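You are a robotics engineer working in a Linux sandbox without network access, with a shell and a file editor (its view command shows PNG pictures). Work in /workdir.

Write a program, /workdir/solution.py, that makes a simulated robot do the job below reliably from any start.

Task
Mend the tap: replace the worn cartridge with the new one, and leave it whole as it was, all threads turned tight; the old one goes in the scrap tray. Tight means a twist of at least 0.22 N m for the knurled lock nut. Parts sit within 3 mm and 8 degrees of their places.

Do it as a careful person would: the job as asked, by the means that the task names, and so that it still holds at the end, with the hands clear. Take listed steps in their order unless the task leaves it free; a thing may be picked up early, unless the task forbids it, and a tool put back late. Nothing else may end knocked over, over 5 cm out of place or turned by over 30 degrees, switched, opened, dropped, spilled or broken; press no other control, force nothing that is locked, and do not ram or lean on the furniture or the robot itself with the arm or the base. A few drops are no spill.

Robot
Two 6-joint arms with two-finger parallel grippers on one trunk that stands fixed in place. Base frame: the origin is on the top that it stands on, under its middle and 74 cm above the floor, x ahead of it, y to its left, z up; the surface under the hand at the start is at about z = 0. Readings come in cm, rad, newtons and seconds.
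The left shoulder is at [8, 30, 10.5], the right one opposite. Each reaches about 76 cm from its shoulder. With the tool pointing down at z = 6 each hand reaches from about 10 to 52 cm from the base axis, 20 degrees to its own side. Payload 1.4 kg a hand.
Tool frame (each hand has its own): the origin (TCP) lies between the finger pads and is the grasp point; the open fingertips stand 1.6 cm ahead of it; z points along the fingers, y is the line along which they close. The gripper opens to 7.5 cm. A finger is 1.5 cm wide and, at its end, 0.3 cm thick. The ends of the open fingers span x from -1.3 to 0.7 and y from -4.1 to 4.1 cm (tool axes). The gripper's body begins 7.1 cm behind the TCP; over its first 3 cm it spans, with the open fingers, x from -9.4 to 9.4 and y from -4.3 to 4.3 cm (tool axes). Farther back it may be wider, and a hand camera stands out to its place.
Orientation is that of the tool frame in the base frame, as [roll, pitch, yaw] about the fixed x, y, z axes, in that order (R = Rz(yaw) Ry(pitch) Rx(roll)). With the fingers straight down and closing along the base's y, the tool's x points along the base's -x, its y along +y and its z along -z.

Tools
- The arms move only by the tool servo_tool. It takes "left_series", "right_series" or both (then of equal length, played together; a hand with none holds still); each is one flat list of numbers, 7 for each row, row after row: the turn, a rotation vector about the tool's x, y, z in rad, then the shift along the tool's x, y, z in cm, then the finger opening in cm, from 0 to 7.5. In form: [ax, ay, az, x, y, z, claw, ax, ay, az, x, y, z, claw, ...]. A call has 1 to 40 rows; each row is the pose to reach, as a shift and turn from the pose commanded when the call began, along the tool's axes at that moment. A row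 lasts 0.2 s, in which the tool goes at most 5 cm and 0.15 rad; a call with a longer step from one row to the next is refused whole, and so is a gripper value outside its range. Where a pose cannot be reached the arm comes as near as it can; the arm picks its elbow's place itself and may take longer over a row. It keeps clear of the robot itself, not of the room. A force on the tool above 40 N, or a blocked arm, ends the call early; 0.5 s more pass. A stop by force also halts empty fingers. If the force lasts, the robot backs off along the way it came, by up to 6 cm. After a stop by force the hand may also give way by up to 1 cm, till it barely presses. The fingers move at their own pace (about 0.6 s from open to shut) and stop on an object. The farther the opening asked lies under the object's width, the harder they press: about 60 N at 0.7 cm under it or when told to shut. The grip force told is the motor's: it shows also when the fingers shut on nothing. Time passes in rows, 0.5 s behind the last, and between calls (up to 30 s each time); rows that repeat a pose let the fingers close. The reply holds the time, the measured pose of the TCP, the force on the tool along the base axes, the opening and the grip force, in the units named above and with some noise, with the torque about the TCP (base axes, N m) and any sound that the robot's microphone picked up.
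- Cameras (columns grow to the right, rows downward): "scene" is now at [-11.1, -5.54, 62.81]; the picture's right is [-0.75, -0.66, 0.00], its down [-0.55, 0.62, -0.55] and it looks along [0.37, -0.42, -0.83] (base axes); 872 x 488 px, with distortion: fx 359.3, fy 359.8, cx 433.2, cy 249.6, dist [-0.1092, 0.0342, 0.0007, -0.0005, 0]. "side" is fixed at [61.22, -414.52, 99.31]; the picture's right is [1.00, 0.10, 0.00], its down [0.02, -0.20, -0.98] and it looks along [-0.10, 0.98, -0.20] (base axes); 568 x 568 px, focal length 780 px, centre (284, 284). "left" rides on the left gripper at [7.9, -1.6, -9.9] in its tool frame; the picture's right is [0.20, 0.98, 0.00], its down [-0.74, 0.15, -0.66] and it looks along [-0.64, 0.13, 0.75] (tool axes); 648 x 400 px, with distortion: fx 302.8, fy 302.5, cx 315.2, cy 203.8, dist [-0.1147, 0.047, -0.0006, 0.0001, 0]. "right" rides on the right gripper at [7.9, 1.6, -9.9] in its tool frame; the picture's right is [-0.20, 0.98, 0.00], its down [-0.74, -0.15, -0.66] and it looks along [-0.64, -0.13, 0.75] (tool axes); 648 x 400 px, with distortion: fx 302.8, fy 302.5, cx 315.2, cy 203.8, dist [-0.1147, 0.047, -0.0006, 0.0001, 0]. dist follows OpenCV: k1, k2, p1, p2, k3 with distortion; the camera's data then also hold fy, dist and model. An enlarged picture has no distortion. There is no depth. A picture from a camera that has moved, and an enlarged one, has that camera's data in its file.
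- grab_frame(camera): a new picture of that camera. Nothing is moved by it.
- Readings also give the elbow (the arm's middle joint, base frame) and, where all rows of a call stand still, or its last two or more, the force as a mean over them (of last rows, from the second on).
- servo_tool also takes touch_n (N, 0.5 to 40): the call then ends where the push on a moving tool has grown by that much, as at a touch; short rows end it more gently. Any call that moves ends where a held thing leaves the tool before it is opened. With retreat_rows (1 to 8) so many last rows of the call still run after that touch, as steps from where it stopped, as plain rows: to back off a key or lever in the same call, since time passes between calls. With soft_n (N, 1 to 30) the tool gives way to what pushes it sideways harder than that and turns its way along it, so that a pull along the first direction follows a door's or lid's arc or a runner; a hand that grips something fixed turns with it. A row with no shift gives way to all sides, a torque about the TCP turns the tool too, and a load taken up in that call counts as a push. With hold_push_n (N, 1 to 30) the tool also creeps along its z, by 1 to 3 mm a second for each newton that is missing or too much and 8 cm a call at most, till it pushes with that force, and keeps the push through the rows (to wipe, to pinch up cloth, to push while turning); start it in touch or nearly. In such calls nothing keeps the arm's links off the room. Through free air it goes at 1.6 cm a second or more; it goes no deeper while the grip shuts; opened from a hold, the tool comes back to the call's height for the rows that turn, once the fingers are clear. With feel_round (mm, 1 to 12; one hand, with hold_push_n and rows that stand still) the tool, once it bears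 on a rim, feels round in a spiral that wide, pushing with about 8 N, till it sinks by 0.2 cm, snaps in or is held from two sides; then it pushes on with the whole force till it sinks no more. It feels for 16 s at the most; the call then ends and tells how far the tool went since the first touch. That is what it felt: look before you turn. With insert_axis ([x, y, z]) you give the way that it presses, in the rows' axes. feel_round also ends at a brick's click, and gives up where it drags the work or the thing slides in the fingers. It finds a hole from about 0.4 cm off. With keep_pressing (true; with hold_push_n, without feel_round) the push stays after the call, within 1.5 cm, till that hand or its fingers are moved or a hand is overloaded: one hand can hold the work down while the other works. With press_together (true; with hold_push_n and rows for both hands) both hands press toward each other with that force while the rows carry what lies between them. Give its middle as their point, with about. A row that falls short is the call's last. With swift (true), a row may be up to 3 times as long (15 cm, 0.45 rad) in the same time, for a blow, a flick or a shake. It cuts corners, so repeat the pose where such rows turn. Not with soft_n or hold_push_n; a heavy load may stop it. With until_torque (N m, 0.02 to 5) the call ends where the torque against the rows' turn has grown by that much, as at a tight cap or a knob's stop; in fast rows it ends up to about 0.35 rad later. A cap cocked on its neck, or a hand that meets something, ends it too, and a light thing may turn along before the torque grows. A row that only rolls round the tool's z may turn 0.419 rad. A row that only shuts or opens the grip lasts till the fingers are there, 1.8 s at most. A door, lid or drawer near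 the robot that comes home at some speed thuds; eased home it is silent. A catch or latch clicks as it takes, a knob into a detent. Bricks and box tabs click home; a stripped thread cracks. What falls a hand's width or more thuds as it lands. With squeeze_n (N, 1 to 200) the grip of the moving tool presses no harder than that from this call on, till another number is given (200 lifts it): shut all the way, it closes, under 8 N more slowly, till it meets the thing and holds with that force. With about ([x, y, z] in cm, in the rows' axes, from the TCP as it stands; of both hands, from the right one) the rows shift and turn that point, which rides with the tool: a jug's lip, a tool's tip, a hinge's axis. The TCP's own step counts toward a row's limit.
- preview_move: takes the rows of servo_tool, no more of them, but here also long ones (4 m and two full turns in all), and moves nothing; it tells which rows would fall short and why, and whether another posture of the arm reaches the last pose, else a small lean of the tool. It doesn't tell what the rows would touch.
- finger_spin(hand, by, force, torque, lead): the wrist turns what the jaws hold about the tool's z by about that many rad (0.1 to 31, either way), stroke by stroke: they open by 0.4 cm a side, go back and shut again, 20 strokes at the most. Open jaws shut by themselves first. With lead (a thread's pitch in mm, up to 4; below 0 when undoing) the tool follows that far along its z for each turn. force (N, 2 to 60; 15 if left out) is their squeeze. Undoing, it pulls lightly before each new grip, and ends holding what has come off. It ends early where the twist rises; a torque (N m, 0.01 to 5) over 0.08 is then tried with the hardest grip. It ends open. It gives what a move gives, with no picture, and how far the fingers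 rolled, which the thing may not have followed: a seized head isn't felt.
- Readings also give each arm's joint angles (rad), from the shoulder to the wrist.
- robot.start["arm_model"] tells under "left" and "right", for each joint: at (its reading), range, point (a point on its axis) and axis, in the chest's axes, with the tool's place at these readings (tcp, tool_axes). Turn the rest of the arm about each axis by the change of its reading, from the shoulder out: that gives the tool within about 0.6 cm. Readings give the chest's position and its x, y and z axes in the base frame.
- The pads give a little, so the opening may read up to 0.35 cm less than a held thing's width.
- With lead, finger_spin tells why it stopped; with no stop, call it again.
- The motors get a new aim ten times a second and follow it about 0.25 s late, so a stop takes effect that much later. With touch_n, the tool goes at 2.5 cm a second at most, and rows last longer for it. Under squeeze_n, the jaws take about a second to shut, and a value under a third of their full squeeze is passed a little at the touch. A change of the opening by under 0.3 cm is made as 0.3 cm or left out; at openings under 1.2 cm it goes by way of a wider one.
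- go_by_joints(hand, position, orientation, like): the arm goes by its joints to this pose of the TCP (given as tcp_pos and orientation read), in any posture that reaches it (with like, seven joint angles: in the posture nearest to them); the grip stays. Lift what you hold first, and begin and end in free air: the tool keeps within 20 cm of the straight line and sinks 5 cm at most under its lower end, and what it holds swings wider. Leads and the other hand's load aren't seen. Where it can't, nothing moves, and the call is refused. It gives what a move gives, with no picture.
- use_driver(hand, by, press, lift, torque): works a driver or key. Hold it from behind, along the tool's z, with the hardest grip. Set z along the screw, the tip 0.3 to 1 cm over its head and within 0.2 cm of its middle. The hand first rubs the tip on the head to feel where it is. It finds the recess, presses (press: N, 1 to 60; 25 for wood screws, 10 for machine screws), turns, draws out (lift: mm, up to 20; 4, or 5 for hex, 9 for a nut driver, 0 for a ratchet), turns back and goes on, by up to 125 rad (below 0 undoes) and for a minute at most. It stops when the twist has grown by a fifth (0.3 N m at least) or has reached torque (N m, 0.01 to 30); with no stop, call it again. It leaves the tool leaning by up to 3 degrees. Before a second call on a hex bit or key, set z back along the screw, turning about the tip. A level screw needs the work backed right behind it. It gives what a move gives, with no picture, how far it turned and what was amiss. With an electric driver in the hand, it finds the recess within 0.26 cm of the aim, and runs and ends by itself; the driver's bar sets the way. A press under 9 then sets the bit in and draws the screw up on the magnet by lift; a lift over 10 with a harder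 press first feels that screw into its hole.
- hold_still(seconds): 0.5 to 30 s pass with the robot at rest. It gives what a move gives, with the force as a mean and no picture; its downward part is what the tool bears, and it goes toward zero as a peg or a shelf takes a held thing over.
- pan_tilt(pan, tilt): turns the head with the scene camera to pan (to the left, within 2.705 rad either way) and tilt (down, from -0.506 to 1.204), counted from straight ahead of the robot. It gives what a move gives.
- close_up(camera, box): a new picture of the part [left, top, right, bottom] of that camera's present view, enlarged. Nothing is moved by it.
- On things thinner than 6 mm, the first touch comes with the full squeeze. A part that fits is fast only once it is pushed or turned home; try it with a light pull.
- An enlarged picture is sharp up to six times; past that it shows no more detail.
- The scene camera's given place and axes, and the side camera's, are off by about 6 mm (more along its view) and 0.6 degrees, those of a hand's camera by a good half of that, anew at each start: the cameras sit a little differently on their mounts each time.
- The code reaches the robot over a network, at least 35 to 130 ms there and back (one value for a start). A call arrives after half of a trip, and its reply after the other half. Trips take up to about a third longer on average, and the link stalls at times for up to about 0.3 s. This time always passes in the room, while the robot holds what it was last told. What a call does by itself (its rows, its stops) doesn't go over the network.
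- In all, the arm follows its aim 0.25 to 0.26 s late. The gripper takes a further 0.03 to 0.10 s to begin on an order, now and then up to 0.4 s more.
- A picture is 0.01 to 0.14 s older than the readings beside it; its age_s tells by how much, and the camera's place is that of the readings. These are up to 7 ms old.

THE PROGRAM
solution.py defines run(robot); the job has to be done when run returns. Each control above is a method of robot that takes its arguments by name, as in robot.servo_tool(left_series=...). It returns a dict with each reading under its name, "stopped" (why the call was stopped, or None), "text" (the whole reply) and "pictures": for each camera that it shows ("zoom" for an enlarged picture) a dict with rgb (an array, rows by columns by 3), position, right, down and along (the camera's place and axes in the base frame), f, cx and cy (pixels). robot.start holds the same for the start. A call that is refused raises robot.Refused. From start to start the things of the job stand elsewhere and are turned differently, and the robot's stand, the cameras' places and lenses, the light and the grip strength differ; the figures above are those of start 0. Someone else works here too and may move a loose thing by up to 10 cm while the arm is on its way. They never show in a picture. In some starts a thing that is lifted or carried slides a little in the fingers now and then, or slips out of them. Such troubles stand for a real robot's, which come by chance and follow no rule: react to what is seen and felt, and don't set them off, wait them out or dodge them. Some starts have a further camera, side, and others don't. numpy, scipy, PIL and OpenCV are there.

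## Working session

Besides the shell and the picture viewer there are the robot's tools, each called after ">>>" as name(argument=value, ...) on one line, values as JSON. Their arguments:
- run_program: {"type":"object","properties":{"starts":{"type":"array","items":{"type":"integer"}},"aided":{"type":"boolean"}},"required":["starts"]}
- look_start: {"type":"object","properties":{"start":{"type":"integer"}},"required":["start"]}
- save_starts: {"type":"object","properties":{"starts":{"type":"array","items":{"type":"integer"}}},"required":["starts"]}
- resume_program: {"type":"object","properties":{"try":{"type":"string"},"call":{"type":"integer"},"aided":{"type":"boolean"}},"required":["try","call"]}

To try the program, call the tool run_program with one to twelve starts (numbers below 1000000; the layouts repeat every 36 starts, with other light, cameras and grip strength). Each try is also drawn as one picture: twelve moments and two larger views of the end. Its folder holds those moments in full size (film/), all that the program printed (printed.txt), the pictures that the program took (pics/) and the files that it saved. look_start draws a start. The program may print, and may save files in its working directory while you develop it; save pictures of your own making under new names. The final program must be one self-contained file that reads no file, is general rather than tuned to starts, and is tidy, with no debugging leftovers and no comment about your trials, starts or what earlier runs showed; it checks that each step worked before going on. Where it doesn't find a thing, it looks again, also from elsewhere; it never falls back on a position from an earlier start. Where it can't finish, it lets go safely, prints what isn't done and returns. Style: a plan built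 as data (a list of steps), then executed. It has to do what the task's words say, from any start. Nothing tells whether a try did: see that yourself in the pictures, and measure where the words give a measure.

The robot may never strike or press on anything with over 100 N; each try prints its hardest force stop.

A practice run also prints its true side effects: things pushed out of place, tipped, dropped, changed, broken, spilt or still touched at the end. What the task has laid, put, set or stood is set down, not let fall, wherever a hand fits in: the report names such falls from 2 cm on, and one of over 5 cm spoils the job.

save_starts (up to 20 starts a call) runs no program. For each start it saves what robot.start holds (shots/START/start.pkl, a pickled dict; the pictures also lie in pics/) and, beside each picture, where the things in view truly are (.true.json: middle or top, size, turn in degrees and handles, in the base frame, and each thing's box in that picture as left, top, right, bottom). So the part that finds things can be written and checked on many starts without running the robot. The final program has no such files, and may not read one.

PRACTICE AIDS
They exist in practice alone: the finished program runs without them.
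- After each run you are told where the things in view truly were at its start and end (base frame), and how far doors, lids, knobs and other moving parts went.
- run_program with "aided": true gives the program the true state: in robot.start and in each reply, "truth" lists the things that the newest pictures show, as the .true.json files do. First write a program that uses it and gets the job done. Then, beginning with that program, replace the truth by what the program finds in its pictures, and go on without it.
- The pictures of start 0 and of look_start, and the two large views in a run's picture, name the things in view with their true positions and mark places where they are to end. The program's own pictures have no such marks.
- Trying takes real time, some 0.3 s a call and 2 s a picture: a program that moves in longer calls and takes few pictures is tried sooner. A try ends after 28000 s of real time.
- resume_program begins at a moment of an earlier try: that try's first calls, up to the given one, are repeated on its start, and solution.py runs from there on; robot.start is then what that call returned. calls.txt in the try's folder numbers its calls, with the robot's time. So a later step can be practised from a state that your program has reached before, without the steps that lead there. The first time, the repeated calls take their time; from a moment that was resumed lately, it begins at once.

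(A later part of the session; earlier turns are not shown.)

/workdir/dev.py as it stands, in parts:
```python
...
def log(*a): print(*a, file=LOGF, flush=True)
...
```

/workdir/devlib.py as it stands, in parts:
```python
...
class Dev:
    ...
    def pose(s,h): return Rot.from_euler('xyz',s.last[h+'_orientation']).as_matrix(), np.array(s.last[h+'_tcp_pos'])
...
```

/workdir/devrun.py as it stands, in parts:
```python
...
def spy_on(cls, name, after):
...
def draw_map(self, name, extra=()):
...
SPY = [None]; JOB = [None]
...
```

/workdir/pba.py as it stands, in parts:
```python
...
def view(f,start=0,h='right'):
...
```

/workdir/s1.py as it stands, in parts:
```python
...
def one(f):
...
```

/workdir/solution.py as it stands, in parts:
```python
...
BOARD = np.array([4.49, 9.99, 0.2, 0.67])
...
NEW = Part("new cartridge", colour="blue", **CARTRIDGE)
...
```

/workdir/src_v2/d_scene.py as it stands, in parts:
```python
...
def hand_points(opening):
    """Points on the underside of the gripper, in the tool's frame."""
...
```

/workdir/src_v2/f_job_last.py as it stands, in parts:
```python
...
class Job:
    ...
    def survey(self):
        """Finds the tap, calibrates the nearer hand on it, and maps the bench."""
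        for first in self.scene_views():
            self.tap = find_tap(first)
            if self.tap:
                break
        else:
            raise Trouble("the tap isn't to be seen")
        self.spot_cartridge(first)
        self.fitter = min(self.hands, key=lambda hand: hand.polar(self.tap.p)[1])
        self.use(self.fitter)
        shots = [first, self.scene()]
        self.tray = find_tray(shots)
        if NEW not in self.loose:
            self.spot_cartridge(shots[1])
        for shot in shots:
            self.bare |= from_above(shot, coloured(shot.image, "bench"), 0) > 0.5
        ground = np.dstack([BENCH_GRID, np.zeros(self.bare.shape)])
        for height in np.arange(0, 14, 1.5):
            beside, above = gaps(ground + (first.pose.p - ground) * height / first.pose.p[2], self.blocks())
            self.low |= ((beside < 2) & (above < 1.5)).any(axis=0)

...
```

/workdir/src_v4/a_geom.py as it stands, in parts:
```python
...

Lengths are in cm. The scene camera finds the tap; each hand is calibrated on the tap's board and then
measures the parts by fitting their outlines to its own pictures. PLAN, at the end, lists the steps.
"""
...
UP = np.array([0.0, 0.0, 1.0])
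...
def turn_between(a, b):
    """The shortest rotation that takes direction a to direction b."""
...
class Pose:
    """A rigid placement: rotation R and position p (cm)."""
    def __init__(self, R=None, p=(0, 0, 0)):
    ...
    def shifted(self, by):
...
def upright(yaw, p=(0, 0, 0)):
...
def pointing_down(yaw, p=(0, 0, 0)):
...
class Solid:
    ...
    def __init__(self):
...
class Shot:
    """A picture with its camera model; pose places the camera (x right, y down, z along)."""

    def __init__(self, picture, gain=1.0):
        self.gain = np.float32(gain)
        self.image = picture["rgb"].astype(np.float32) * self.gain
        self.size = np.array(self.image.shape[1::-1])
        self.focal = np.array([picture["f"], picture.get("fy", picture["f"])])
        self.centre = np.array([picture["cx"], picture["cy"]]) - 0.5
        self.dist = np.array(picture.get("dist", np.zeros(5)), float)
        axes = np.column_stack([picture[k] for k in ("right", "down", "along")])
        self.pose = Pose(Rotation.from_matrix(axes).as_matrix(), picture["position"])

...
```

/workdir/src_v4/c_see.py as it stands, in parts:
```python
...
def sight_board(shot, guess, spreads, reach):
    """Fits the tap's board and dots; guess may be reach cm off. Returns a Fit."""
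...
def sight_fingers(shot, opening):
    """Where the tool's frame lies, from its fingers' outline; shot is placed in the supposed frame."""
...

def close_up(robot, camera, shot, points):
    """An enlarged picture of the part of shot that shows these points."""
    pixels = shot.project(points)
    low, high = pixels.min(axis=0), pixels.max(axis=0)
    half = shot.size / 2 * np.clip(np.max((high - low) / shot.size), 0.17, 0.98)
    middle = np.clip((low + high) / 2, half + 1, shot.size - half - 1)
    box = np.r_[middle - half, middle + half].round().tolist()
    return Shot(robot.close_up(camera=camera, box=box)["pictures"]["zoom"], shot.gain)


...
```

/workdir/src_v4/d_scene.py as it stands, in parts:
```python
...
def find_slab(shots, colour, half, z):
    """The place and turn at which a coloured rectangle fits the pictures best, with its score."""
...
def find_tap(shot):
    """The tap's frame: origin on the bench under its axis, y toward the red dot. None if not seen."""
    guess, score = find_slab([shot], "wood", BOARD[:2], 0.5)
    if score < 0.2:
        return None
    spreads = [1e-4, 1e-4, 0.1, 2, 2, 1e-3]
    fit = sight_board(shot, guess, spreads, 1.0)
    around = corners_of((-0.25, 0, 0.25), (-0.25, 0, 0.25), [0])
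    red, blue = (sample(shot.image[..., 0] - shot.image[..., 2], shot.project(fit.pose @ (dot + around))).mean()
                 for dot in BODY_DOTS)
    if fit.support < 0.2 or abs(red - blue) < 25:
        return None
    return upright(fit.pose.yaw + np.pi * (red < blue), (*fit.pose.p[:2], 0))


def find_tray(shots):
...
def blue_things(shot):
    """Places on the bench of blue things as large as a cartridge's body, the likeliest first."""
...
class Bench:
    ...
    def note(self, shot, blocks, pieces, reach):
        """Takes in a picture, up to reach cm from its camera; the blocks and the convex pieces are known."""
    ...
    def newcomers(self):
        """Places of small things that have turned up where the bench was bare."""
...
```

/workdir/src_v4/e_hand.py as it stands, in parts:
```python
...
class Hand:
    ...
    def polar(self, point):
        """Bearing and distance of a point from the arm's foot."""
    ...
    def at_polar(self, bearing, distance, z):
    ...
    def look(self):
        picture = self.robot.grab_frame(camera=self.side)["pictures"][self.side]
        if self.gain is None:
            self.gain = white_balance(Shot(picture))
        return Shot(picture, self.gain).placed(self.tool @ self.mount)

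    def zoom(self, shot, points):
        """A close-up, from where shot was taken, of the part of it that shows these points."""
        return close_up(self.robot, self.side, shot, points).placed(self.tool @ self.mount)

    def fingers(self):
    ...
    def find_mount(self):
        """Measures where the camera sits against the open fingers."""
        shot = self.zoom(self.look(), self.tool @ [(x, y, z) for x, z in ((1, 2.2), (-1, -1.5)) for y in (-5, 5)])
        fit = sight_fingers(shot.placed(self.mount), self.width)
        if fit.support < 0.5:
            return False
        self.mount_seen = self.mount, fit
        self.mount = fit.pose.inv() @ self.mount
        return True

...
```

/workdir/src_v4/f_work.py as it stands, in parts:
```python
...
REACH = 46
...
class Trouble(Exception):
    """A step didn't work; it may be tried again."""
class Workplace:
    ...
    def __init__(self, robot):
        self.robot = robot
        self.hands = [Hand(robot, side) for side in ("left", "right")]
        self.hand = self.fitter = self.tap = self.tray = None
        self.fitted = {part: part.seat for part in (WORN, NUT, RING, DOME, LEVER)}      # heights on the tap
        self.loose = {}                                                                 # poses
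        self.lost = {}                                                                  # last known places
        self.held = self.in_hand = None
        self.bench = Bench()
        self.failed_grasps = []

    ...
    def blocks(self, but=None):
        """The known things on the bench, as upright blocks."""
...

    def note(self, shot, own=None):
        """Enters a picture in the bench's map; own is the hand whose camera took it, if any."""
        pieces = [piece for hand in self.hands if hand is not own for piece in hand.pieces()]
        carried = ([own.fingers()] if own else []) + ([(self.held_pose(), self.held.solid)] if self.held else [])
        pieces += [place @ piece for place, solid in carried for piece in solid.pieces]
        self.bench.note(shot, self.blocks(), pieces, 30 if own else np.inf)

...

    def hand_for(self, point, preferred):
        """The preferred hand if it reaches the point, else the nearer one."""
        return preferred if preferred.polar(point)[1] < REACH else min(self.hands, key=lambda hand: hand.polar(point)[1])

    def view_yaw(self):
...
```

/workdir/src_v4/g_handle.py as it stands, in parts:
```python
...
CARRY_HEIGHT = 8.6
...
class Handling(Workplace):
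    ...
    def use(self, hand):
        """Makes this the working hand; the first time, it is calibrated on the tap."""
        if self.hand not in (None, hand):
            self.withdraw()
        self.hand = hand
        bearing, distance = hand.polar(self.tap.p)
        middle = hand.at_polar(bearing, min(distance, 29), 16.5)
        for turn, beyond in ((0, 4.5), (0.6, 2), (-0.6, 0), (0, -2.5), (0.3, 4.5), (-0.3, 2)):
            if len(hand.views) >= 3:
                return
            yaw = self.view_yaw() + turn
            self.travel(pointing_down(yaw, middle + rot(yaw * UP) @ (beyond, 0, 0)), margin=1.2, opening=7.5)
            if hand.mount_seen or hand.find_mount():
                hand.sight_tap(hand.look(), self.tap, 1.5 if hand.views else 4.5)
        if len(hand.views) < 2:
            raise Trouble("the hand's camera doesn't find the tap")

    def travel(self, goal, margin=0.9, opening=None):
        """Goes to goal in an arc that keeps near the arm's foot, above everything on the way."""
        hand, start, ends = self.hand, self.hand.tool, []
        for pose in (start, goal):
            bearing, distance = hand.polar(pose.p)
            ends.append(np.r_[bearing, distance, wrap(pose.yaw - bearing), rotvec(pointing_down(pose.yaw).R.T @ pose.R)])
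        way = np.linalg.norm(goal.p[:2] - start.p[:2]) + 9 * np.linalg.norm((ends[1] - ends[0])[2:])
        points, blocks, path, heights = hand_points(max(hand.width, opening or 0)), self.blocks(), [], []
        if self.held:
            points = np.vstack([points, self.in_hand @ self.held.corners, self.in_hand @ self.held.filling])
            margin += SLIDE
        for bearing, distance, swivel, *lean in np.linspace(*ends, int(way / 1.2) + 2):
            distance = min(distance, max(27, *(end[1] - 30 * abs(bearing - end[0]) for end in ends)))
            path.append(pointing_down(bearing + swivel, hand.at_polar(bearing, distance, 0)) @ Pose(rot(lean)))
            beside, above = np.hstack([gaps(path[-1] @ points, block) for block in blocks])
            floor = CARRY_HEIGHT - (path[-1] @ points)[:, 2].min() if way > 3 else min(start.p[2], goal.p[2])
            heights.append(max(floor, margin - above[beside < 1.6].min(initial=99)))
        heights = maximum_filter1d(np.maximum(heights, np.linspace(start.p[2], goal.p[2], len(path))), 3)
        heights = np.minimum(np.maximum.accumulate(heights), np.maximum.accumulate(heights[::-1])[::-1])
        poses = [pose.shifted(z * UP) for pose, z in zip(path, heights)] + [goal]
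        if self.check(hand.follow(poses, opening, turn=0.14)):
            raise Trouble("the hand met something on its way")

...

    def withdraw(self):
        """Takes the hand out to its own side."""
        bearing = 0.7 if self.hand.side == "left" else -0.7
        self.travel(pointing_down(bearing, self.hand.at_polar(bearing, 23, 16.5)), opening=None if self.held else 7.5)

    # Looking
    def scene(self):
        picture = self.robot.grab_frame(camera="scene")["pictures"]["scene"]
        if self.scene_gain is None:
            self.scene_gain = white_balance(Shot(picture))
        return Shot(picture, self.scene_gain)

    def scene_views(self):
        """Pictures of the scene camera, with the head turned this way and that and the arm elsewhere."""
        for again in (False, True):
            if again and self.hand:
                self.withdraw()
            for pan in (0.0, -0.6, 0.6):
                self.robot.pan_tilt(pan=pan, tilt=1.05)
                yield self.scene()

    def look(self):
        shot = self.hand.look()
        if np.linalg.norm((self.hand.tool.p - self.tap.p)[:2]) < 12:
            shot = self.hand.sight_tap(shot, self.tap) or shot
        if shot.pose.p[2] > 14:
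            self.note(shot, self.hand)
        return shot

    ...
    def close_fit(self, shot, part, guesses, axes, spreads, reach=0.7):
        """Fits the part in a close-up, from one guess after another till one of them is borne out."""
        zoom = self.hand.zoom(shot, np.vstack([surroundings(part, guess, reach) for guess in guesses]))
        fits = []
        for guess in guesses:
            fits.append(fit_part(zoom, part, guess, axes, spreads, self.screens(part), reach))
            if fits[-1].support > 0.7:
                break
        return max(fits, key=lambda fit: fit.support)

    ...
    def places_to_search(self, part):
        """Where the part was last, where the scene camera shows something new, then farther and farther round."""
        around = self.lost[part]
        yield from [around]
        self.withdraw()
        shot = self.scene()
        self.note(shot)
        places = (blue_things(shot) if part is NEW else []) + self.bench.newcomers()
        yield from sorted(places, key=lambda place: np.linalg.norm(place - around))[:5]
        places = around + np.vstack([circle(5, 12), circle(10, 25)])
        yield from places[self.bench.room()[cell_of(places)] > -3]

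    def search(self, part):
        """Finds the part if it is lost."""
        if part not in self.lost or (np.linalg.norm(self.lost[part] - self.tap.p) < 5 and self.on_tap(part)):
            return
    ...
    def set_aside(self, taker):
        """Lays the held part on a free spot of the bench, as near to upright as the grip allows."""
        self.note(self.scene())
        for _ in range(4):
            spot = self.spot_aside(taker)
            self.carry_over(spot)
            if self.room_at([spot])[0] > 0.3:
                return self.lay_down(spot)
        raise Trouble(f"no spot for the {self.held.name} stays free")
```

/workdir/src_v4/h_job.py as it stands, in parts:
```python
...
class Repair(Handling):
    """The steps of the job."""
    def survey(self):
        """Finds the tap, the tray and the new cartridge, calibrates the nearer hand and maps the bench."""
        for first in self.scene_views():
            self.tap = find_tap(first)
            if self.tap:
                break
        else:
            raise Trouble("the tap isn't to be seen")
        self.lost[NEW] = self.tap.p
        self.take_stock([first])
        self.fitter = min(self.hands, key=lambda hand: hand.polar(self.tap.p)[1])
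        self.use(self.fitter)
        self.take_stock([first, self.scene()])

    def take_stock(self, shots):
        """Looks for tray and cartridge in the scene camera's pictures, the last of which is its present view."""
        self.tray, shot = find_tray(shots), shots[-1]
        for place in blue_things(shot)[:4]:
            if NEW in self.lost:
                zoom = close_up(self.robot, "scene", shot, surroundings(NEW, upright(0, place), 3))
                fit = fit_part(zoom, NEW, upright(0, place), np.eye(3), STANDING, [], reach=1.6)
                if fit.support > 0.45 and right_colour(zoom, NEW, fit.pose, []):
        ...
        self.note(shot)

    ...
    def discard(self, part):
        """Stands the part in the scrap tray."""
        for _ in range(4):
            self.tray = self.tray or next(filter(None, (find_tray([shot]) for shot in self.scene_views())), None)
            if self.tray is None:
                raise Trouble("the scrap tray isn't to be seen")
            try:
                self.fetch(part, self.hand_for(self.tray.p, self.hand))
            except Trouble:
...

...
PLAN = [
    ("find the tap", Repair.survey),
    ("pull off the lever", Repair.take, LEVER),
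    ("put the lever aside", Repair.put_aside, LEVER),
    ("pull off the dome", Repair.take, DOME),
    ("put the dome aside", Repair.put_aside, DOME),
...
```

View /workdir/view/far.png

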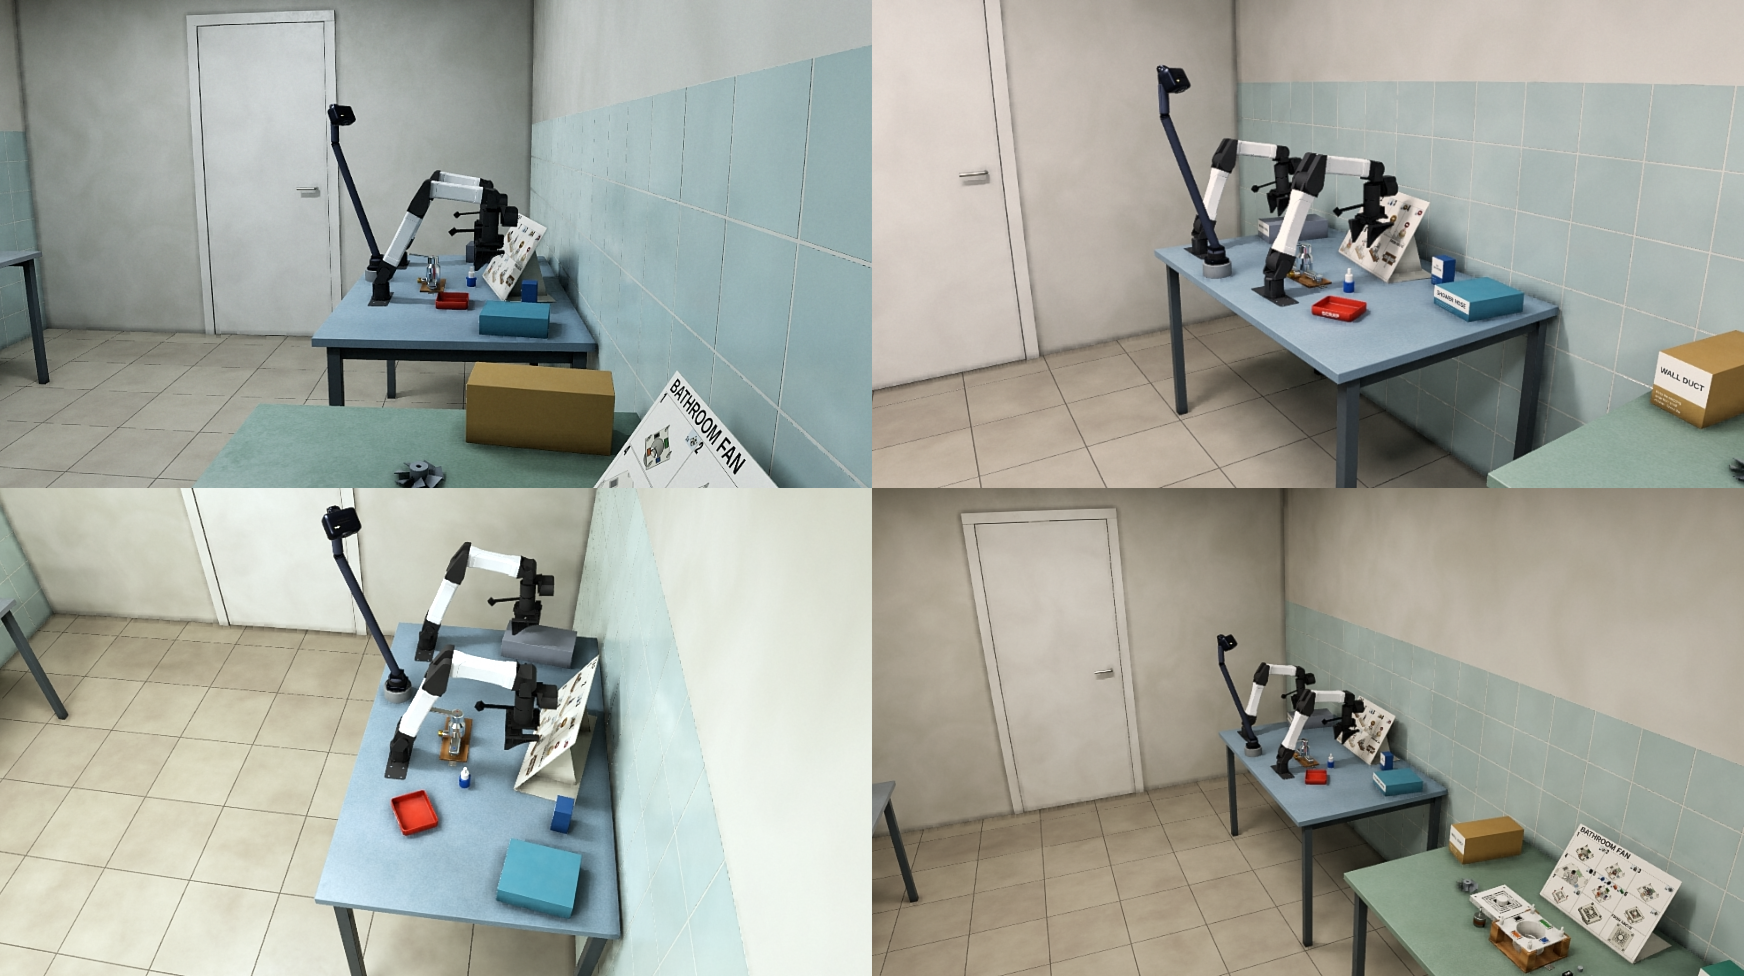

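```bash
cd /workdir && cat src/b_parts.py && cat dev.py devrun.py exp.py
```

```text
# ---------------------------------------------------------------- what the things look like

BENCH_COLOUR = np.array([100, 128, 150], np.float32)
BOARD = np.array([4.49, 9.99, 0.2, 0.67])
BODY_DOTS = np.array([(0, 7.505, 3.557), (0, -7.505, 3.557)])
BODY_TOP, STEM_TOP = 7.1, 11.2
THREAD_LEAD, THREAD_LENGTH = 0.15 / (2 * np.pi), 0.48
TAP_BLOCKS = [(0, (4.5, 10), 0, 0.8), (0, (1.2, 12.3), 0, 0.5), (0, (1.7, 9), 0, 3.56), (-3.2, (3.2, 1.05), 0, 4.2),
              (0, (0, 0), 2.8, 5.8), (0, (0, 0), 2.1, BODY_TOP)]
TRAY = np.array([6.5, 5.5, 2.8])
TRAY_FLOOR = 0.4
FINGER_OUTLINE = np.array([(0.63, 0.63, -0.5), (0.604, 0.278, 1.575), (0.604, 0, 1.575),
                           (-0.47, 0, 1.585), (-1.665, 0, 0.3), (-4.135, 0.16, -2.5)])


@functools.lru_cache(16)
def fingers_solid(opening):
    solid = Solid()
    waist = [(x, y, -0.7) for x in (0.65, -2.6) for y in (0, 0.7)]
    tip = [(x, y, 1.62) for x in (0.65, -0.5) for y in (0, 0.32)] + [(-1.7, 0, 0.3)]
    knee = [(x, y, -2.5) for x in (0.65, -4.2) for y in (0, 1.35)]
    root = [(x, y, z) for x in (0.65, -9.4) for y in (0, 2.4) for z in (-4.4, -6.2)]
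    for side in (-1, 1):
        for corners in (tip + waist, waist + knee, knee + root):
            solid.hull((np.array(corners) + [0, opening / 2, 0]) * [1, side, 1], spacing=0.9)
    return solid.box((-9.4, 0.7), (-4.4, 4.4), (-8.5, -6.1), spacing=1.5)


def hand_points(opening):
    """Points on the gripper, its camera and the wrist, in the tool's frame; all but the tips with a margin."""
    finger = [(0.6, 0.3, 1.6), (-0.5, 0.3, 1.6), (-1.7, 0.5, 0.3), (0.6, 0.7, -0.7), (-2.9, 0.9, -1.0),
              (-4.2, 1.4, -2.3), (0.7, 1.6, -3), (-6.7, 2, -3.6), (-9.8, 2.4, -3.9), (-9.8, 0, -3.9), (0.9, 2.5, -5.4)]
    fingers = [(x, side * (y + opening / 2), z) for x, y, z in finger for side in (-1, 1)]
    palm = corners_of(np.linspace(-9.6, 1, 6), (-2.2, 0, 2.2), [-5.8])
    camera = np.vstack([corners_of([x], np.linspace(-3.2, 3.2, 4), [z])
                        for x, z in ((3, -8), (5, -9), (7.2, -8.9), (9.4, -8.8), (10.8, -10.6))])
    wrist = np.vstack([circle(8, 5, -13), circle(12, 11, -15)[3:10]]) - [4.4, 0, 0]
    return np.vstack([fingers, palm, camera, wrist])


def cartridge_body():
    return Solid().lathe([(0, 0), (1.58, 0), (1.75, 0.17), (1.75, 3.4), (1.65, 3.5), (1.2, 3.5),
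                          (1.2, 5.54), (1.09, 5.65), (0, 5.65)], creases=(5,))


def with_keys(solid):
    """Adds the cartridge's square stem and its two lugs."""
    solid.box((-0.445, 0.445), (-0.445, 0.445), (5.55, 7.6), spacing=0.07)
    for side in (-1, 1):
        solid.box((-0.235, 0.235), (1.6 * side, 2.045 * side), (2.66, 3.48), spacing=0.07)
    return solid


def lever_solid():
    hub = [(0.5, 0), (2.1, 0), (2.1, 2.56), (1.79, 2.86), (0, 2.86), (0, 1.9), (0.5, 1.9)]
    handle = [(x, side * y, z) for side in (-1, 1) for x, low, high in ((-1.2, 1.99, 2.66), (-9.14, 3.1, 3.81))
              for y, z in ((0.79, low), (0.94, low + 0.15), (0.94, high - 0.15), (0.79, high))]
    return Solid().lathe(hub, creases=(0, 1)).hull(handle, spacing=0.2)


@dataclasses.dataclass(eq=False)
class Part:
    """A part of the tap; its frame has the origin under its axis and, when fitted, the tap's axes."""

    name: str
    solid: Solid
    colour: str
    width: float            # across the fingers
    waist: tuple            # the heights between which it has that width
    grip: float             # height of the TCP over its foot
    seat: float             # height of its foot when it is fitted
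    entry: float            # height of its foot where the close fit begins
    keyed: bool = False
    dots: tuple = ()

    def __post_init__(self):
        self.corners = np.vstack(self.solid.pieces)
        low, high = self.corners.min(axis=0), self.corners.max(axis=0)
        self.radius, self.height, self.middle = high[1], high[2], (low + high) / 2
        points = np.random.default_rng(0).uniform(low, high, (1500, 3))
        self.filling = points[self.solid.inside(points)][:200]
        self.opening, self.least_opening = min(self.width + 2.0, 7.5), self.width + 1.0
        self.clear = BODY_TOP if self.keyed else STEM_TOP       # height of its foot when just free of the tap
        self.pinch = np.mean(self.waist) * UP


CARTRIDGE_BODY, CARTRIDGE_KEYS = cartridge_body(), with_keys(Solid())
TAP_BODY = (Solid().lathe([(0, 0), (2.8, 0), (2.8, 5.8), (2.1, 5.8), (2.1, 7.1), (1.7, 7.1), (1.7, 3.5), (0, 3.5)])
            .box((-1.6, 1.6), (-8.9, 8.9), (0.7, 3.4), spacing=2))
CARTRIDGE = dict(solid=with_keys(cartridge_body()), width=2.4, waist=(3.6, 5.5), grip=5.35, seat=3.6, entry=BODY_TOP,
                 keyed=True)
WORN = Part("worn cartridge", colour="tan", **CARTRIDGE)
NEW = Part("new cartridge", colour="blue", **CARTRIDGE)
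NUT = Part("lock nut", Solid().lathe([(2.16, 0.08), (2.24, 0), (2.38, 0), (2.45, 0.08), (2.45, 1.45), (2.37, 1.53),
                                      (1.315, 1.53), (1.255, 1.47), (1.255, 1.22), (2.16, 1.22)], creases=(0, 2, 9)),
           "brass", width=4.9, waist=(0, 1.53), grip=1.85, seat=5.92, entry=8.05)
RING = Part("red ring", Solid().lathe([(1.34, 0), (1.62, 0), (1.7, 0.08), (1.7, 0.85), (1.62, 0.93), (1.34, 0.93),
                                       (1.26, 0.85), (1.26, 0.08)]),
            "red", width=3.4, waist=(0, 0.93), grip=1.75, seat=7.45, entry=9.25)
DOME = Part("dome", Solid().lathe([(2.52, 0), (2.8, 0), (2.8, 1.92), (1.595, 3.25), (1.275, 3.25), (1.26, 3.1),
                                   (2.5, 1.8)], creases=(0, 1, 2, 3, 4, 6)),
            "chrome", width=5.6, waist=(0, 1.92), grip=1.95, seat=5.8, entry=7.45)
LEVER = Part("lever", lever_solid(), "chrome", width=4.2, waist=(0, 2.56), grip=2.2, seat=9.3, entry=STEM_TOP,
             dots=((0, 0.8, 2.864), (0, -0.8, 2.864)))


def side_rests(part):
    """Directions in the part's frame that point up when it lies on its side."""
    return unit(np.array([(-0.13, 1, 0), (-0.13, -1, 0)])) if part is LEVER else circle(60)


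def head_rest(part):
    """The direction in the part's frame that points up when it lies upside down."""
    return unit(np.array([-0.09 * (part is LEVER), 0, -1]))


def flat_rests(part):
    return np.array([UP, head_rest(part), *side_rests(part)])


def white_balance(shot):
    """The channel gains that bring the bench top in front of the robot to BENCH_COLOUR."""
    pixels = shot.project([(x, y, 0) for x in range(4, 41) for y in range(-50, 51)])
    colours = sample(shot.image, pixels[shot.within(pixels)]) + 1
    bluish = (colours[:, 1] > 50) & (colours[:, 2] > 1.05 * colours[:, 0]) & (colours[:, 2] < 2.4 * colours[:, 0])
    return BENCH_COLOUR / np.median(colours[bluish], axis=0) if bluish.sum() > 30 else 1.0


def coloured(image, name):
    """Which pixels of a white-balanced image have the named colour."""
    r, g, b = np.moveaxis(image + 1, -1, 0)
    if name == "bench":
        return (np.abs(np.log(b / r) - 0.42) < 0.2) & (np.abs(np.log(g / r) - 0.26) < 0.12) & (g > 42) & (g < 190)
    if name == "benchlike":
        return (np.abs(np.log(b / r) - 0.42) < 0.26) & (np.abs(np.log(g / r) - 0.26) < 0.16) & (g > 22)
    if name == "red":
        return (r - g) / (r + g + 30) > 0.33
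    yellowness = (r - b) / (r + b + 30)
    if name == "blue":
        return (yellowness < -0.4) & (b > 1.4 * g)
    if name == "chrome":
        return (yellowness > -0.3) & (yellowness < 0.15) & ~coloured(image, "bench")
    if name == "tan":
        return (yellowness > 0.05) & (yellowness < 0.3) & (g > 0.78 * r)
    return (g > 0.55 * r) & (g < 0.95 * r) & (yellowness > (0.39 if name == "brass" else 0.15))


# ================================================================ DEV ONLY
import pickle, time
np.set_printoptions(precision=2, suppress=True, linewidth=220)
LOGF = open("log.txt", "w")
def log(*a): print(*a, file=LOGF, flush=True)
class Spy:
    def __init__(s, robot): s.r = robot; s.start = robot.start; s.Refused = robot.Refused; s.n = 0; s.last = robot.start; s.truth = robot.start.get("truth", []); s.t = 0; s.places = {}
    def __getattr__(s, name):
        def call(**kw):
            r = getattr(s.r, name)(**kw); s.n += 1
            if "truth" in r:
                s.truth = r["truth"]
                for t in s.truth:
                    if "centre" in t:
                        old = s.places.get(t["name"]); s.places[t["name"]] = t["centre"]; held = JOB[0] and JOB[0].held
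                        if old is not None and np.linalg.norm(np.subtract(old, t["centre"])) > 0.5 and not (held and held.name.split()[-1] in t["name"]):
                            log(f"   MOVED#{s.n}", t["name"], old, "->", t["centre"], t["yaw"], t.get("tilt"))
            if "right_tcp_pos" in r: s.last = r; s.t = r["time"]
            if name == "servo_tool":
                h = "left" if "left_series" in kw else "right"; H = HANDS.get(h)
                ex = {k: v for k, v in r.items() if not k.startswith(("left_", "right_", "chest", "head ", "time", "text", "pictures", "stopped", "truth")) and "joints allow" not in k and "stops so far" not in k}
                if H: keep = H.heard; H.take_readings(r); H.heard = keep
                T = REF[0].inv() @ H.tool
                log(f"{s.n} t{r['time']:.0f} n{len(kw[h+'_series'])//7}", T.p, f"yaw{T.yaw:.2f}", "tilt", np.degrees(T.R[:2, 2]).round(1), "F", np.round(r[h + "_wrist_force"], 1), "Tz", r[h + "_ft_torque"][2], "w", r[h + "_gripper_width"], r[h + "_finger_force"],
                    {k: v for k, v in kw.items() if "series" not in k} or "", (r["stopped"] or "").replace("stopped in ", "").replace("(right hand)", "").replace("the force on the tool changed by as much as was asked", "TOUCH")[:170], str(ex)[:200] if ex else "")
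            return r
        return call
HANDS = {}; REF = [Pose()]
def tru(robot, name):
    return next((t for t in robot.truth if name in t["name"] and "centre" in t), None)
import traceback, io, base64
def overlay(shot, part, pose, screens, name, text=""):
    im = np.clip(255 * (shot.image[:, :, ::-1] / 255) ** .8, 0, 255).astype(np.uint8)
    for u in shot.project(pose @ seen_outline(shot, part.solid, pose, screens)[0]): cv2.circle(im, (int(u[0] * 16), int(u[1] * 16)), 18, (0, 255, 0), -1, cv2.LINE_AA, 4)
    cv2.putText(im, text, (5, 25), 0, 0.8, (0, 255, 255), 2); cv2.imwrite(name, im)
def where(pose):
    w = REF[0].inv() @ pose
    return f"{w.p} yaw {np.degrees(w.yaw):.1f} tilt {np.degrees(w.tilt):.1f}"
_fit_part = fit_part
def fit_part(shot, part, guess, axes, spreads, screens, reach=0.6):
    t = time.process_time(); fit = _fit_part(shot, part, guess, axes, spreads, screens, reach); n = SPY[0].n
    H = JOB[0].hand or JOB[0].hands[1]
    d = guess.twist_to(fit.pose); loc = H.tool.inv() @ fit.pose
    log(f"   fit#{n} {part.name} sup {fit.support:.2f} tap", where(fit.pose), "| tool", loc.p, np.degrees(loc.R[:2, 2]).round(1), f"moved {np.linalg.norm(d[3:]):.2f} cpu {time.process_time() - t:.1f}")
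    if fit.support >= BEST.get(n, 0): BEST[n] = fit.support; overlay(shot, part, fit.pose, screens, f"fit_{n:03d}.jpg", f"{n} {fit.support:.2f}")
    pickle.dump((n, {k: v for k, v in vars(shot).items() if k not in ("image", "pose")}, (shot.pose.R, shot.pose.p), part.name, (guess.R, guess.p), axes, spreads, (H.tool.R, H.tool.p), H.width, (REF[0].R, REF[0].p), len(screens), reach), open(f"fit_{n:03d}.pkl", "wb"))
    return fit
BEST = {}
_sight = Hand.sight_tap
def sight_tap(self, shot, tap, reach=1.0):
    REF[0] = tap; before = self.tool; s = _sight(self, shot, tap, reach); d = before.twist_to(self.tool)
    log(f"   see#{SPY[0].n}", s is not None, np.degrees(d[:3]), d[3:], *(("dq", np.degrees(self.offsets), self.foot, self.mount.p) if len(self.views) < 4 else ()))
    return s
Hand.sight_tap = sight_tap
def spy_on(cls, name, after):
    inner = getattr(cls, name)
    def outer(self, *a, **k):
        t = time.process_time(); r = inner(self, *a, **k); after(self, r, time.process_time() - t, *a); return r
    setattr(cls, name, outer)
def true_of(part):
    t = tru(SPY[0], part.name.replace("red ring", "ring").replace("lock nut", "nut"))
    return f"TRUE {t['centre']} yaw {t['yaw']} tilt {t.get('tilt')}" if t else "TRUE ?"
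def _sightings(self, r, dt, part, view, around, reach):
    log(f"   sightings#{SPY[0].n} {part.name} around {around} reach {reach} cpu {dt:.1f}", true_of(part))
    for k, s in enumerate(r):
        log("      ", " | ".join(f"{f.support:.2f}*{self.plausibility(part, f.pose):.2f} {(f.pose @ part.middle).round(1)} tilt {np.degrees(f.pose.tilt):.0f}" for f in s.fits))
        overlay(s.shot, part, s.fits[0].pose, s.screens, f"seek_{SPY[0].n:03d}_{k}.jpg", f"{SPY[0].n} {s.fits[0].support:.2f}")
spy_on(Handling, "sightings", _sightings)
spy_on(Handling, "bear_out", lambda self, r, dt, part, s: log("   bear_out", r, *((self.loose[part] @ part.middle, where(self.loose[part])) if r else ()), true_of(part)))
def lean_of(pose): return np.degrees(rotvec(pointing_down(pose.yaw).R.T @ pose.R))[:2].round(0)
def _grasp(self, r, dt, part):
    g = self.loose[part].inv() @ r
    log(f"   grasp {part.name} at {r.p} swivel {wrap(r.yaw - self.hand.polar(r.p)[0]):.2f} lean {lean_of(r)} grip angle {np.degrees(np.arccos(np.clip(-g.R[2, 2], -1, 1))):.0f} cpu {dt:.1f}")
spy_on(Workplace, "best_grasp", _grasp)
def draw_map(self, name, extra=()):
    b = self.bench; im = np.zeros(b.bare.shape + (3,), np.uint8); im[b.shaded] = (90, 60, 0); im[b.bare] = (200, 170, 140); im[b.strange] = (0, 0, 220); im[b.strange & b.bare] = (0, 200, 255)
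    for block in self.blocks() + self.robot_blocks(): im[gaps(GROUND, block)[0] < 0.2] = (0, 120, 0)
    for p in extra: im[cell_of(p)] = (255, 0, 255)
    cv2.imwrite(name, cv2.resize(im[::-1, ::-1], None, fx=2, fy=2, interpolation=cv2.INTER_NEAREST))
def _spot(self, r, dt, *a):
    t = r @ self.letting_go()[0]
    log(f"   spot {self.held.name} at {r.p} r {self.hand.polar(r.p)[1]:.0f} swivel {wrap(r.yaw - self.hand.polar(r.p)[0]):.2f} lean {lean_of(t)} part tilt {np.degrees((t @ self.in_hand).tilt):.0f} room {self.room_at([r])[0]:.1f} cpu {dt:.1f}")
    draw_map(self, f"map_{SPY[0].n:03d}.png", [t @ hand_points(self.held.opening), t @ self.in_hand @ self.held.filling])
spy_on(Workplace, "best_spot", _spot)
spy_on(Handling, "lay_down", lambda self, r, dt, spot: log("   laid", {p.name: (true_of(p)) for p in LAID[-1:]}))
LAID = []
spy_on(Workplace, "lay", lambda self, r, dt, part, pose: LAID.append(part))
SPY = [None]; JOB = [None]
NAMED = {k: v for k, v in globals().items() if (isinstance(v, type) and v.__module__ == __name__) or isinstance(v, Part)}
NAMED.update(Fit=Fit, Block=Block, Sighting=Sighting)
class Saver(pickle.Pickler):
    def persistent_id(s, o): return "robot" if isinstance(o, Spy) else next((k for k, v in NAMED.items() if v is o), None)
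class Loader(pickle.Unpickler):
    def persistent_load(s, k): return SPY[0] if k == "robot" else NAMED[k]
def do_step(job, i, what, action, *args):
    robot = SPY[0]
    for attempt in range(ATTEMPTS):
        log("==", i, what, attempt, f"call {robot.n} real {time.time() - T0:.0f}")
        Saver(open(f"state_{i:02d}_{robot.n}.pkl", "wb")).dump((i, robot.n, job))
        try: action(job, *args); break
        except Trouble as e: log("!! TROUBLE", e); print("trouble:", what, e)
        except Exception: log("!! ERROR", traceback.format_exc()); print(traceback.format_exc()[-500:])
    else: print("GAVE UP", what); log("!! GAVE UP"); return False
    if args: log("   TRUTH", args[0].name, true_of(args[0]))
    return True
T0 = time.time()
def run(robot):
    robot = SPY[0] = Spy(robot); first = 0
    if RESUME:
        first, robot.n, job = Loader(io.BytesIO(base64.b64decode(RESUME))).load(); REF[0] = job.tap
        for h in job.hands:
            if "right_tcp_pos" in robot.start: h.take_readings(robot.start)
        if "time" in robot.start: robot.t = robot.start["time"]
    else: job = Repair(robot)
    JOB[0] = job; HANDS.update({h.side: h for h in job.hands})
    try:
        if 'experiment' in globals(): return experiment(job)
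        for i, step in list(enumerate(PLAN))[first:]:
            if not do_step(job, i, *step): return job.give_up()
            if i >= LAST: return
    except Exception:
        log(traceback.format_exc()); print(traceback.format_exc()[-700:])

_agreed = agreed
def agreed(part, a, b):
    fits = list(_agreed(part, a, b)); J = JOB[0]
    log("      agreed", " | ".join(f"{f.support:.2f}*{J.plausibility(part, f.pose):.2f} {(f.pose @ part.middle).round(1)} t{np.degrees(f.pose.tilt):.0f}" for f in sorted(fits, key=lambda f: -J.merit(part, f))[:4]))
    return fits
_likely = likely_poses
def likely_poses(shot, part, places, screens):
    J = JOB[0]; n = SPY[0].n
    Saver(open(f"look_{n:03d}.pkl", "wb")).dump((n, {k: v for k, v in vars(shot).items() if k != "image"}, part, places, J, SPY[0].truth))
    return _likely(shot, part, places, screens)
# forced drops while carrying
CHANCE = 0.4
_follow = Hand.follow
RNG = [None]; DROPS = collections.Counter(); STEP = [0]
def follow(self, poses, opening=None, **options):
    J = JOB[0]
    if J.held and options.get("turn") == 0.14 and "hold" not in options and len(poses) > 6 and DROPS[STEP[0]] < 1 and RNG[0].random() < CHANCE:
        DROPS[STEP[0]] += 1; k = RNG[0].integers(1, len(poses) + 1)
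        _follow(self, poses[:k], opening, **options)
        log("   DROP", J.held.name, "from", where(J.held_pose()), J.held_pose().p)
        self.set_opening(J.held.width + 0.7); self.play([self.aim] * 3, [self.opening] * 3)
        return self.set_opening(0.0)
    return _follow(self, poses, opening, **options)
Hand.follow = follow
def experiment(job):
    RNG[0] = np.random.default_rng(int(SPY[0].start["pictures"]["scene"]["rgb"].sum()) + SEED)
    for i, step in enumerate(PLAN):
        STEP[0] = i
        if not do_step(job, i, *step): return job.give_up()
SEED = 0
```

```bash
cd /workdir && python3 - <<'E'
import re
def sub(f,a,b,n=1):
    s=open('src/'+f).read(); assert s.count(a)>=1,(f,a); assert n==0 or s.count(a)==n,(f,a,s.count(a)); open('src/'+f,'w').write(s.replace(a,b))
sub('a_geom.py','''    def __init__(self, picture, gain=1.0):
        self.gain = np.float32(gain)
''','''    def __init__(self, picture, gain=1.0, camera=None):
        self.gain, self.camera = np.float32(gain), camera
''')
sub('a_geom.py','''Lengths are in cm. The scene camera finds the tap; each hand is calibrated on the tap's board and then
measures the parts by fitting their outlines to its own pictures. PLAN, at the end, lists the steps.''',
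'''Lengths are in cm. Wide views find the tap; each hand is calibrated on the tap's board and then measures
the parts by fitting their outlines to its own pictures. PLAN, at the end, lists the steps.''')
sub('c_see.py','''def close_up(robot, camera, shot, points):
    """An enlarged picture of the part of shot that shows these points."""''','''def close_up(robot, shot, points):
    """An enlarged picture of the part of shot, its camera's present view, that shows these points."""''')
sub('c_see.py','''    return Shot(robot.close_up(camera=camera, box=box)["pictures"]["zoom"], shot.gain)''',
'''    return Shot(robot.close_up(camera=shot.camera, box=box)["pictures"]["zoom"], shot.gain).placed(shot.pose)''')
sub('d_scene.py','''    spreads = [1e-4, 1e-4, 0.1, 2, 2, 1e-3]
    fit = sight_board(shot, guess, spreads, 1.0)
''','''    askew, reach = (1e-4, 1.0) if shot.camera == "scene" else (0.07, 2.5)
    fit = sight_board(shot, guess, [askew, askew, 0.1, 2, 2, 25 * askew], reach)
''')
sub('d_scene.py','''    return upright(fit.pose.yaw + np.pi * (red < blue), (*fit.pose.p[:2], 0))''',
'''    level = Pose(turn_between(fit.pose.R[:, 2], UP), shot.pose.p) @ fit.pose.shifted(-shot.pose.p)
    return upright(level.yaw + np.pi * (red < blue), level.p * [1, 1, 0])''')
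sub('e_hand.py','''        return Shot(picture, self.gain).placed(self.tool @ self.mount)

    def zoom(self, shot, points):
        """A close-up, from where shot was taken, of the part of it that shows these points."""
        return close_up(self.robot, self.side, shot, points).placed(self.tool @ self.mount)
''','''        return Shot(picture, self.gain, self.side).placed(self.tool @ self.mount)
''')
sub('e_hand.py','''        shot = self.zoom(self.look(), self.tool @ [(x, y, z) for x, z in ((1, 2.2), (-1, -1.5)) for y in (-5, 5)])
        fit = sight_fingers(shot.placed(self.mount), self.width)''','''        tips = self.tool @ [(x, y, z) for x, z in ((1, 2.2), (-1, -1.5)) for y in (-5, 5)]
        fit = sight_fingers(close_up(self.robot, self.look(), tips).placed(self.mount), self.width)''')
sub('g_handle.py','self.hand.zoom(shot,','close_up(self.robot, shot,',2)
sub('f_work.py','''for side in ("left", "right")]
''','''for side in ("right", "left")]
        self.has_head = hasattr(robot, "pan_tilt") and "head pan, tilt" in robot.start
'''.replace('hasattr(robot, "pan_tilt") and ',''))
sub('f_work.py','''    def note(self, shot, own=None):
        """Enters a picture in the bench's map; own is the hand whose camera took it, if any."""
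''','''    def note(self, shot):
        """Enters a fresh picture in the bench's map."""
        own = next((hand for hand in self.hands if hand.side == shot.camera), None)
''')
sub('f_work.py','''    def hand_for(self, point, preferred):
        """The preferred hand if it reaches the point, else the nearer one."""
        return preferred if preferred.polar(point)[1] < REACH else min(self.hands, key=lambda hand: hand.polar(point)[1])
''','''    def nearer_hand(self, point):
        return min(self.hands, key=lambda hand: hand.polar(point)[1])

    def hand_for(self, point, preferred):
        return preferred if preferred.polar(point)[1] < REACH else self.nearer_hand(point)
''')
sub('g_handle.py','''        """Makes this the working hand; the first time, it is calibrated on the tap."""
        if self.hand not in (None, hand):
            self.withdraw()
        self.hand = hand
        bearing, distance''','''        """Makes this the working hand."""
        if self.hand not in (None, hand):
            self.withdraw()
        self.hand = hand
        if self.tap:
            self.calibrate(hand)

    def calibrate(self, hand):
        """Shows the tap to the hand's camera till it has seen it from three sides."""
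        bearing, distance''')
sub('g_handle.py','''        points, blocks, path, heights = hand_points(max(hand.width, opening or 0)), self.blocks(), [], []
''','''        points, blocks = hand_points(max(hand.width, opening or 0)), self.blocks() if self.tap else []
        path, heights = [], []
''')
sub('g_handle.py','''            beside, above = np.hstack([gaps(path[-1] @ points, block) for block in blocks])
            floor = CARRY_HEIGHT - (path[-1] @ points)[:, 2].min() if way > 3 else min(start.p[2], goal.p[2])
            heights.append(max(floor, margin - above[beside < 1.6].min(initial=99)))
''','''            placed = path[-1] @ points
            floor = CARRY_HEIGHT - placed[:, 2].min() if way > 3 else min(start.p[2], goal.p[2])
            heights.append(max([floor] + [margin - above[beside < 1.6].min(initial=99)
                                          for beside, above in (gaps(placed, block) for block in blocks)]))
''')
sub('g_handle.py','''    def withdraw(self):
        """Takes the hand out to its own side."""
        bearing = 0.7 if self.hand.side == "left" else -0.7
        self.travel(pointing_down(bearing, self.hand.at_polar(bearing, 23, 16.5)), opening=None if self.held else 7.5)
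''','''    def swing(self, outward, distance):
        """Takes the hand high up to this distance from its foot, turned out to its own side by outward rad."""
        bearing = outward if self.hand.side == "left" else -outward
        self.travel(pointing_down(bearing, self.hand.at_polar(bearing, distance, 16.5)), opening=None if self.held else 7.5)

    def withdraw(self):
        self.swing(0.7, 23)
''')
sub('g_handle.py','''        return Shot(picture, self.scene_gain)

    def scene_views(self):
        """Pictures of the scene camera, with the head turned this way and that and the arm elsewhere."""
        for again in (False, True):
            if again and self.hand:
                self.withdraw()
            for pan in (0.0, -0.6, 0.6):
                self.robot.pan_tilt(pan=pan, tilt=1.05)
                yield self.scene()
''','''        return Shot(picture, self.scene_gain, "scene")

    def sweep(self):
        """Pictures of the hand's camera as the arm swings over the bench, from the middle outward."""
        for outward in np.linspace(-1.2, 1.2, 6):
            self.swing(outward, 21)
            yield self.hand.look()

    def overviews(self):
        """Wide pictures of the bench; a scene camera that doesn't ride on a head is too far off to give them."""
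        return [self.scene()] if self.has_head else self.sweep()

    def views_all_round(self):
        """Wide pictures from the head, turned this way and that, and then from each hand that may be used."""
        for pan in (0.0, -0.6, 0.6) if self.has_head else ():
            self.robot.pan_tilt(pan=pan, tilt=1.05)
            yield self.scene()
        for hand in [self.hand] if self.held else self.hands:
            self.use(hand)
            yield from self.sweep()
''')
sub('g_handle.py','''            self.note(shot, self.hand)''','''            self.note(shot)''')
sub('g_handle.py','''        """Where the part was last, where the scene camera shows something new, then farther and farther round."""
        around = self.lost[part]
        yield from [around]
        self.withdraw()
        shot = self.scene()
        self.note(shot)
        places = (blue_things(shot) if part is NEW else []) + self.bench.newcomers()
        yield from sorted(places, key=lambda place: np.linalg.norm(place - around))[:5]
''','''        """Where the part was last, where wide views show something new, then farther and farther round."""
        around, places = self.lost[part], []
        yield around
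        self.withdraw()
        for shot in self.overviews():
            self.note(shot)
            places += blue_things(shot) if part is NEW else []
        yield from sorted(places + self.bench.newcomers(), key=lambda place: np.linalg.norm(place - around))[:5]
''')
sub('g_handle.py','''        self.note(self.scene())
        for _ in range(4):''','''        if self.has_head:
            self.note(self.scene())
        for _ in range(4):''')
sub('h_job.py','''        """Finds the tap, the tray and the new cartridge, calibrates the nearer hand and maps the bench."""
        for first in self.scene_views():
            self.tap = find_tap(first)
            if self.tap:
                break
        else:
            raise Trouble("the tap isn't to be seen")
        self.lost[NEW] = self.tap.p
        self.take_stock([first])
        self.fitter = min(self.hands, key=lambda hand: hand.polar(self.tap.p)[1])
        self.use(self.fitter)
        self.take_stock([first, self.scene()])

    def take_stock(self, shots):
        """Looks for tray and cartridge in the scene camera's pictures, the last of which is its present view."""
''','''        """Finds the tap, calibrates the nearer hand on it, and maps the bench."""
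        self.tap = None
        for first in self.views_all_round():
            tap = find_tap(first)
            if tap and first.camera in ("scene", self.nearer_hand(tap.p).side):
                break
        else:
            raise Trouble("the tap isn't to be seen")
        self.tap, self.fitter, self.lost[NEW], shots = tap, self.nearer_hand(tap.p), tap.p, []
        if first.camera == "scene":
            shots.append(first)
            self.take_stock(shots)
        self.use(self.fitter)
        for shot in self.overviews():
            shots.append(shot)
            self.take_stock(shots)

    def take_stock(self, shots):
        """Looks for tray and cartridge in the pictures, the last of which is its camera's present view."""
''')
sub('h_job.py','close_up(self.robot, "scene", shot,','close_up(self.robot, shot,')
sub('h_job.py','''        self.note(shot)

    # Getting parts''','''        self.note(shot)

    def locate_tray(self):
        """Looks all round for the scrap tray, unless its place is known."""
        self.tray = self.tray or next(filter(None, (find_tray([shot]) for shot in self.views_all_round())), None)
        if self.tray is None:
            raise Trouble("the scrap tray isn't to be seen")

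    # Getting parts''')
sub('h_job.py','''            self.tray = self.tray or next(filter(None, (find_tray([shot]) for shot in self.scene_views())), None)
            if self.tray is None:
                raise Trouble("the scrap tray isn't to be seen")
            try:''','''            self.locate_tray()
            try:''')
sub('h_job.py','''    ("find the tap", Repair.survey),
''','''    ("find the tap", Repair.survey),
    ("find the scrap tray", Repair.locate_tray),
''')
E
sed -i 's/JOB\[0\].hands\[1\]/JOB[0].hands[0]/' dev.py; grep -n "zoom\|hands\[" dev.py devrun.py d1.py devlib.py | head; cat >> devrun.py <<'E'
def _tap(shot, inner=find_tap):
    g, score = find_slab([shot], "wood", BOARD[:2], 0.5); r = inner(shot)
    log(f"   find_tap#{SPY[0].n} {shot.camera} score {score:.2f}", g and g.p, "->", r and (r.p, np.degrees(r.yaw).round(1)), [t["centre"] for t in SPY[0].truth if "dome" in t["name"] and "centre" in t]); return r
find_tap = _tap
def _stock(self, r, dt, shots):
    log(f"   stock#{SPY[0].n} tray", self.tray and (self.tray.p, np.degrees(self.tray.yaw).round()), "NEW", NEW in self.loose and self.loose[NEW].p, f"cpu {dt:.1f}"); draw_map(self, f"map_{SPY[0].n:03d}.png")
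spy_on(Repair, "take_stock", _stock)
E
python3 - <<'E'
s=open('/workdir/devrun.py').read()
s=s.replace("    else: job = Repair(robot)\n","    else: job = Repair(robot); job.has_head &= not globals().get('HEADLESS')\n")
open('/workdir/devrun.py','w').write(s)
E
sh mk.sh dev 3 && echo "HEADLESS = True" >> solution.py
```

```text
devrun.py:12:    H = JOB[0].hand or JOB[0].hands[1]
devlib.py:44:    else: pic=D.call('close_up',camera=cam,box=[float(b) for b in box])['pictures']['zoom']
2255 solution.py
```

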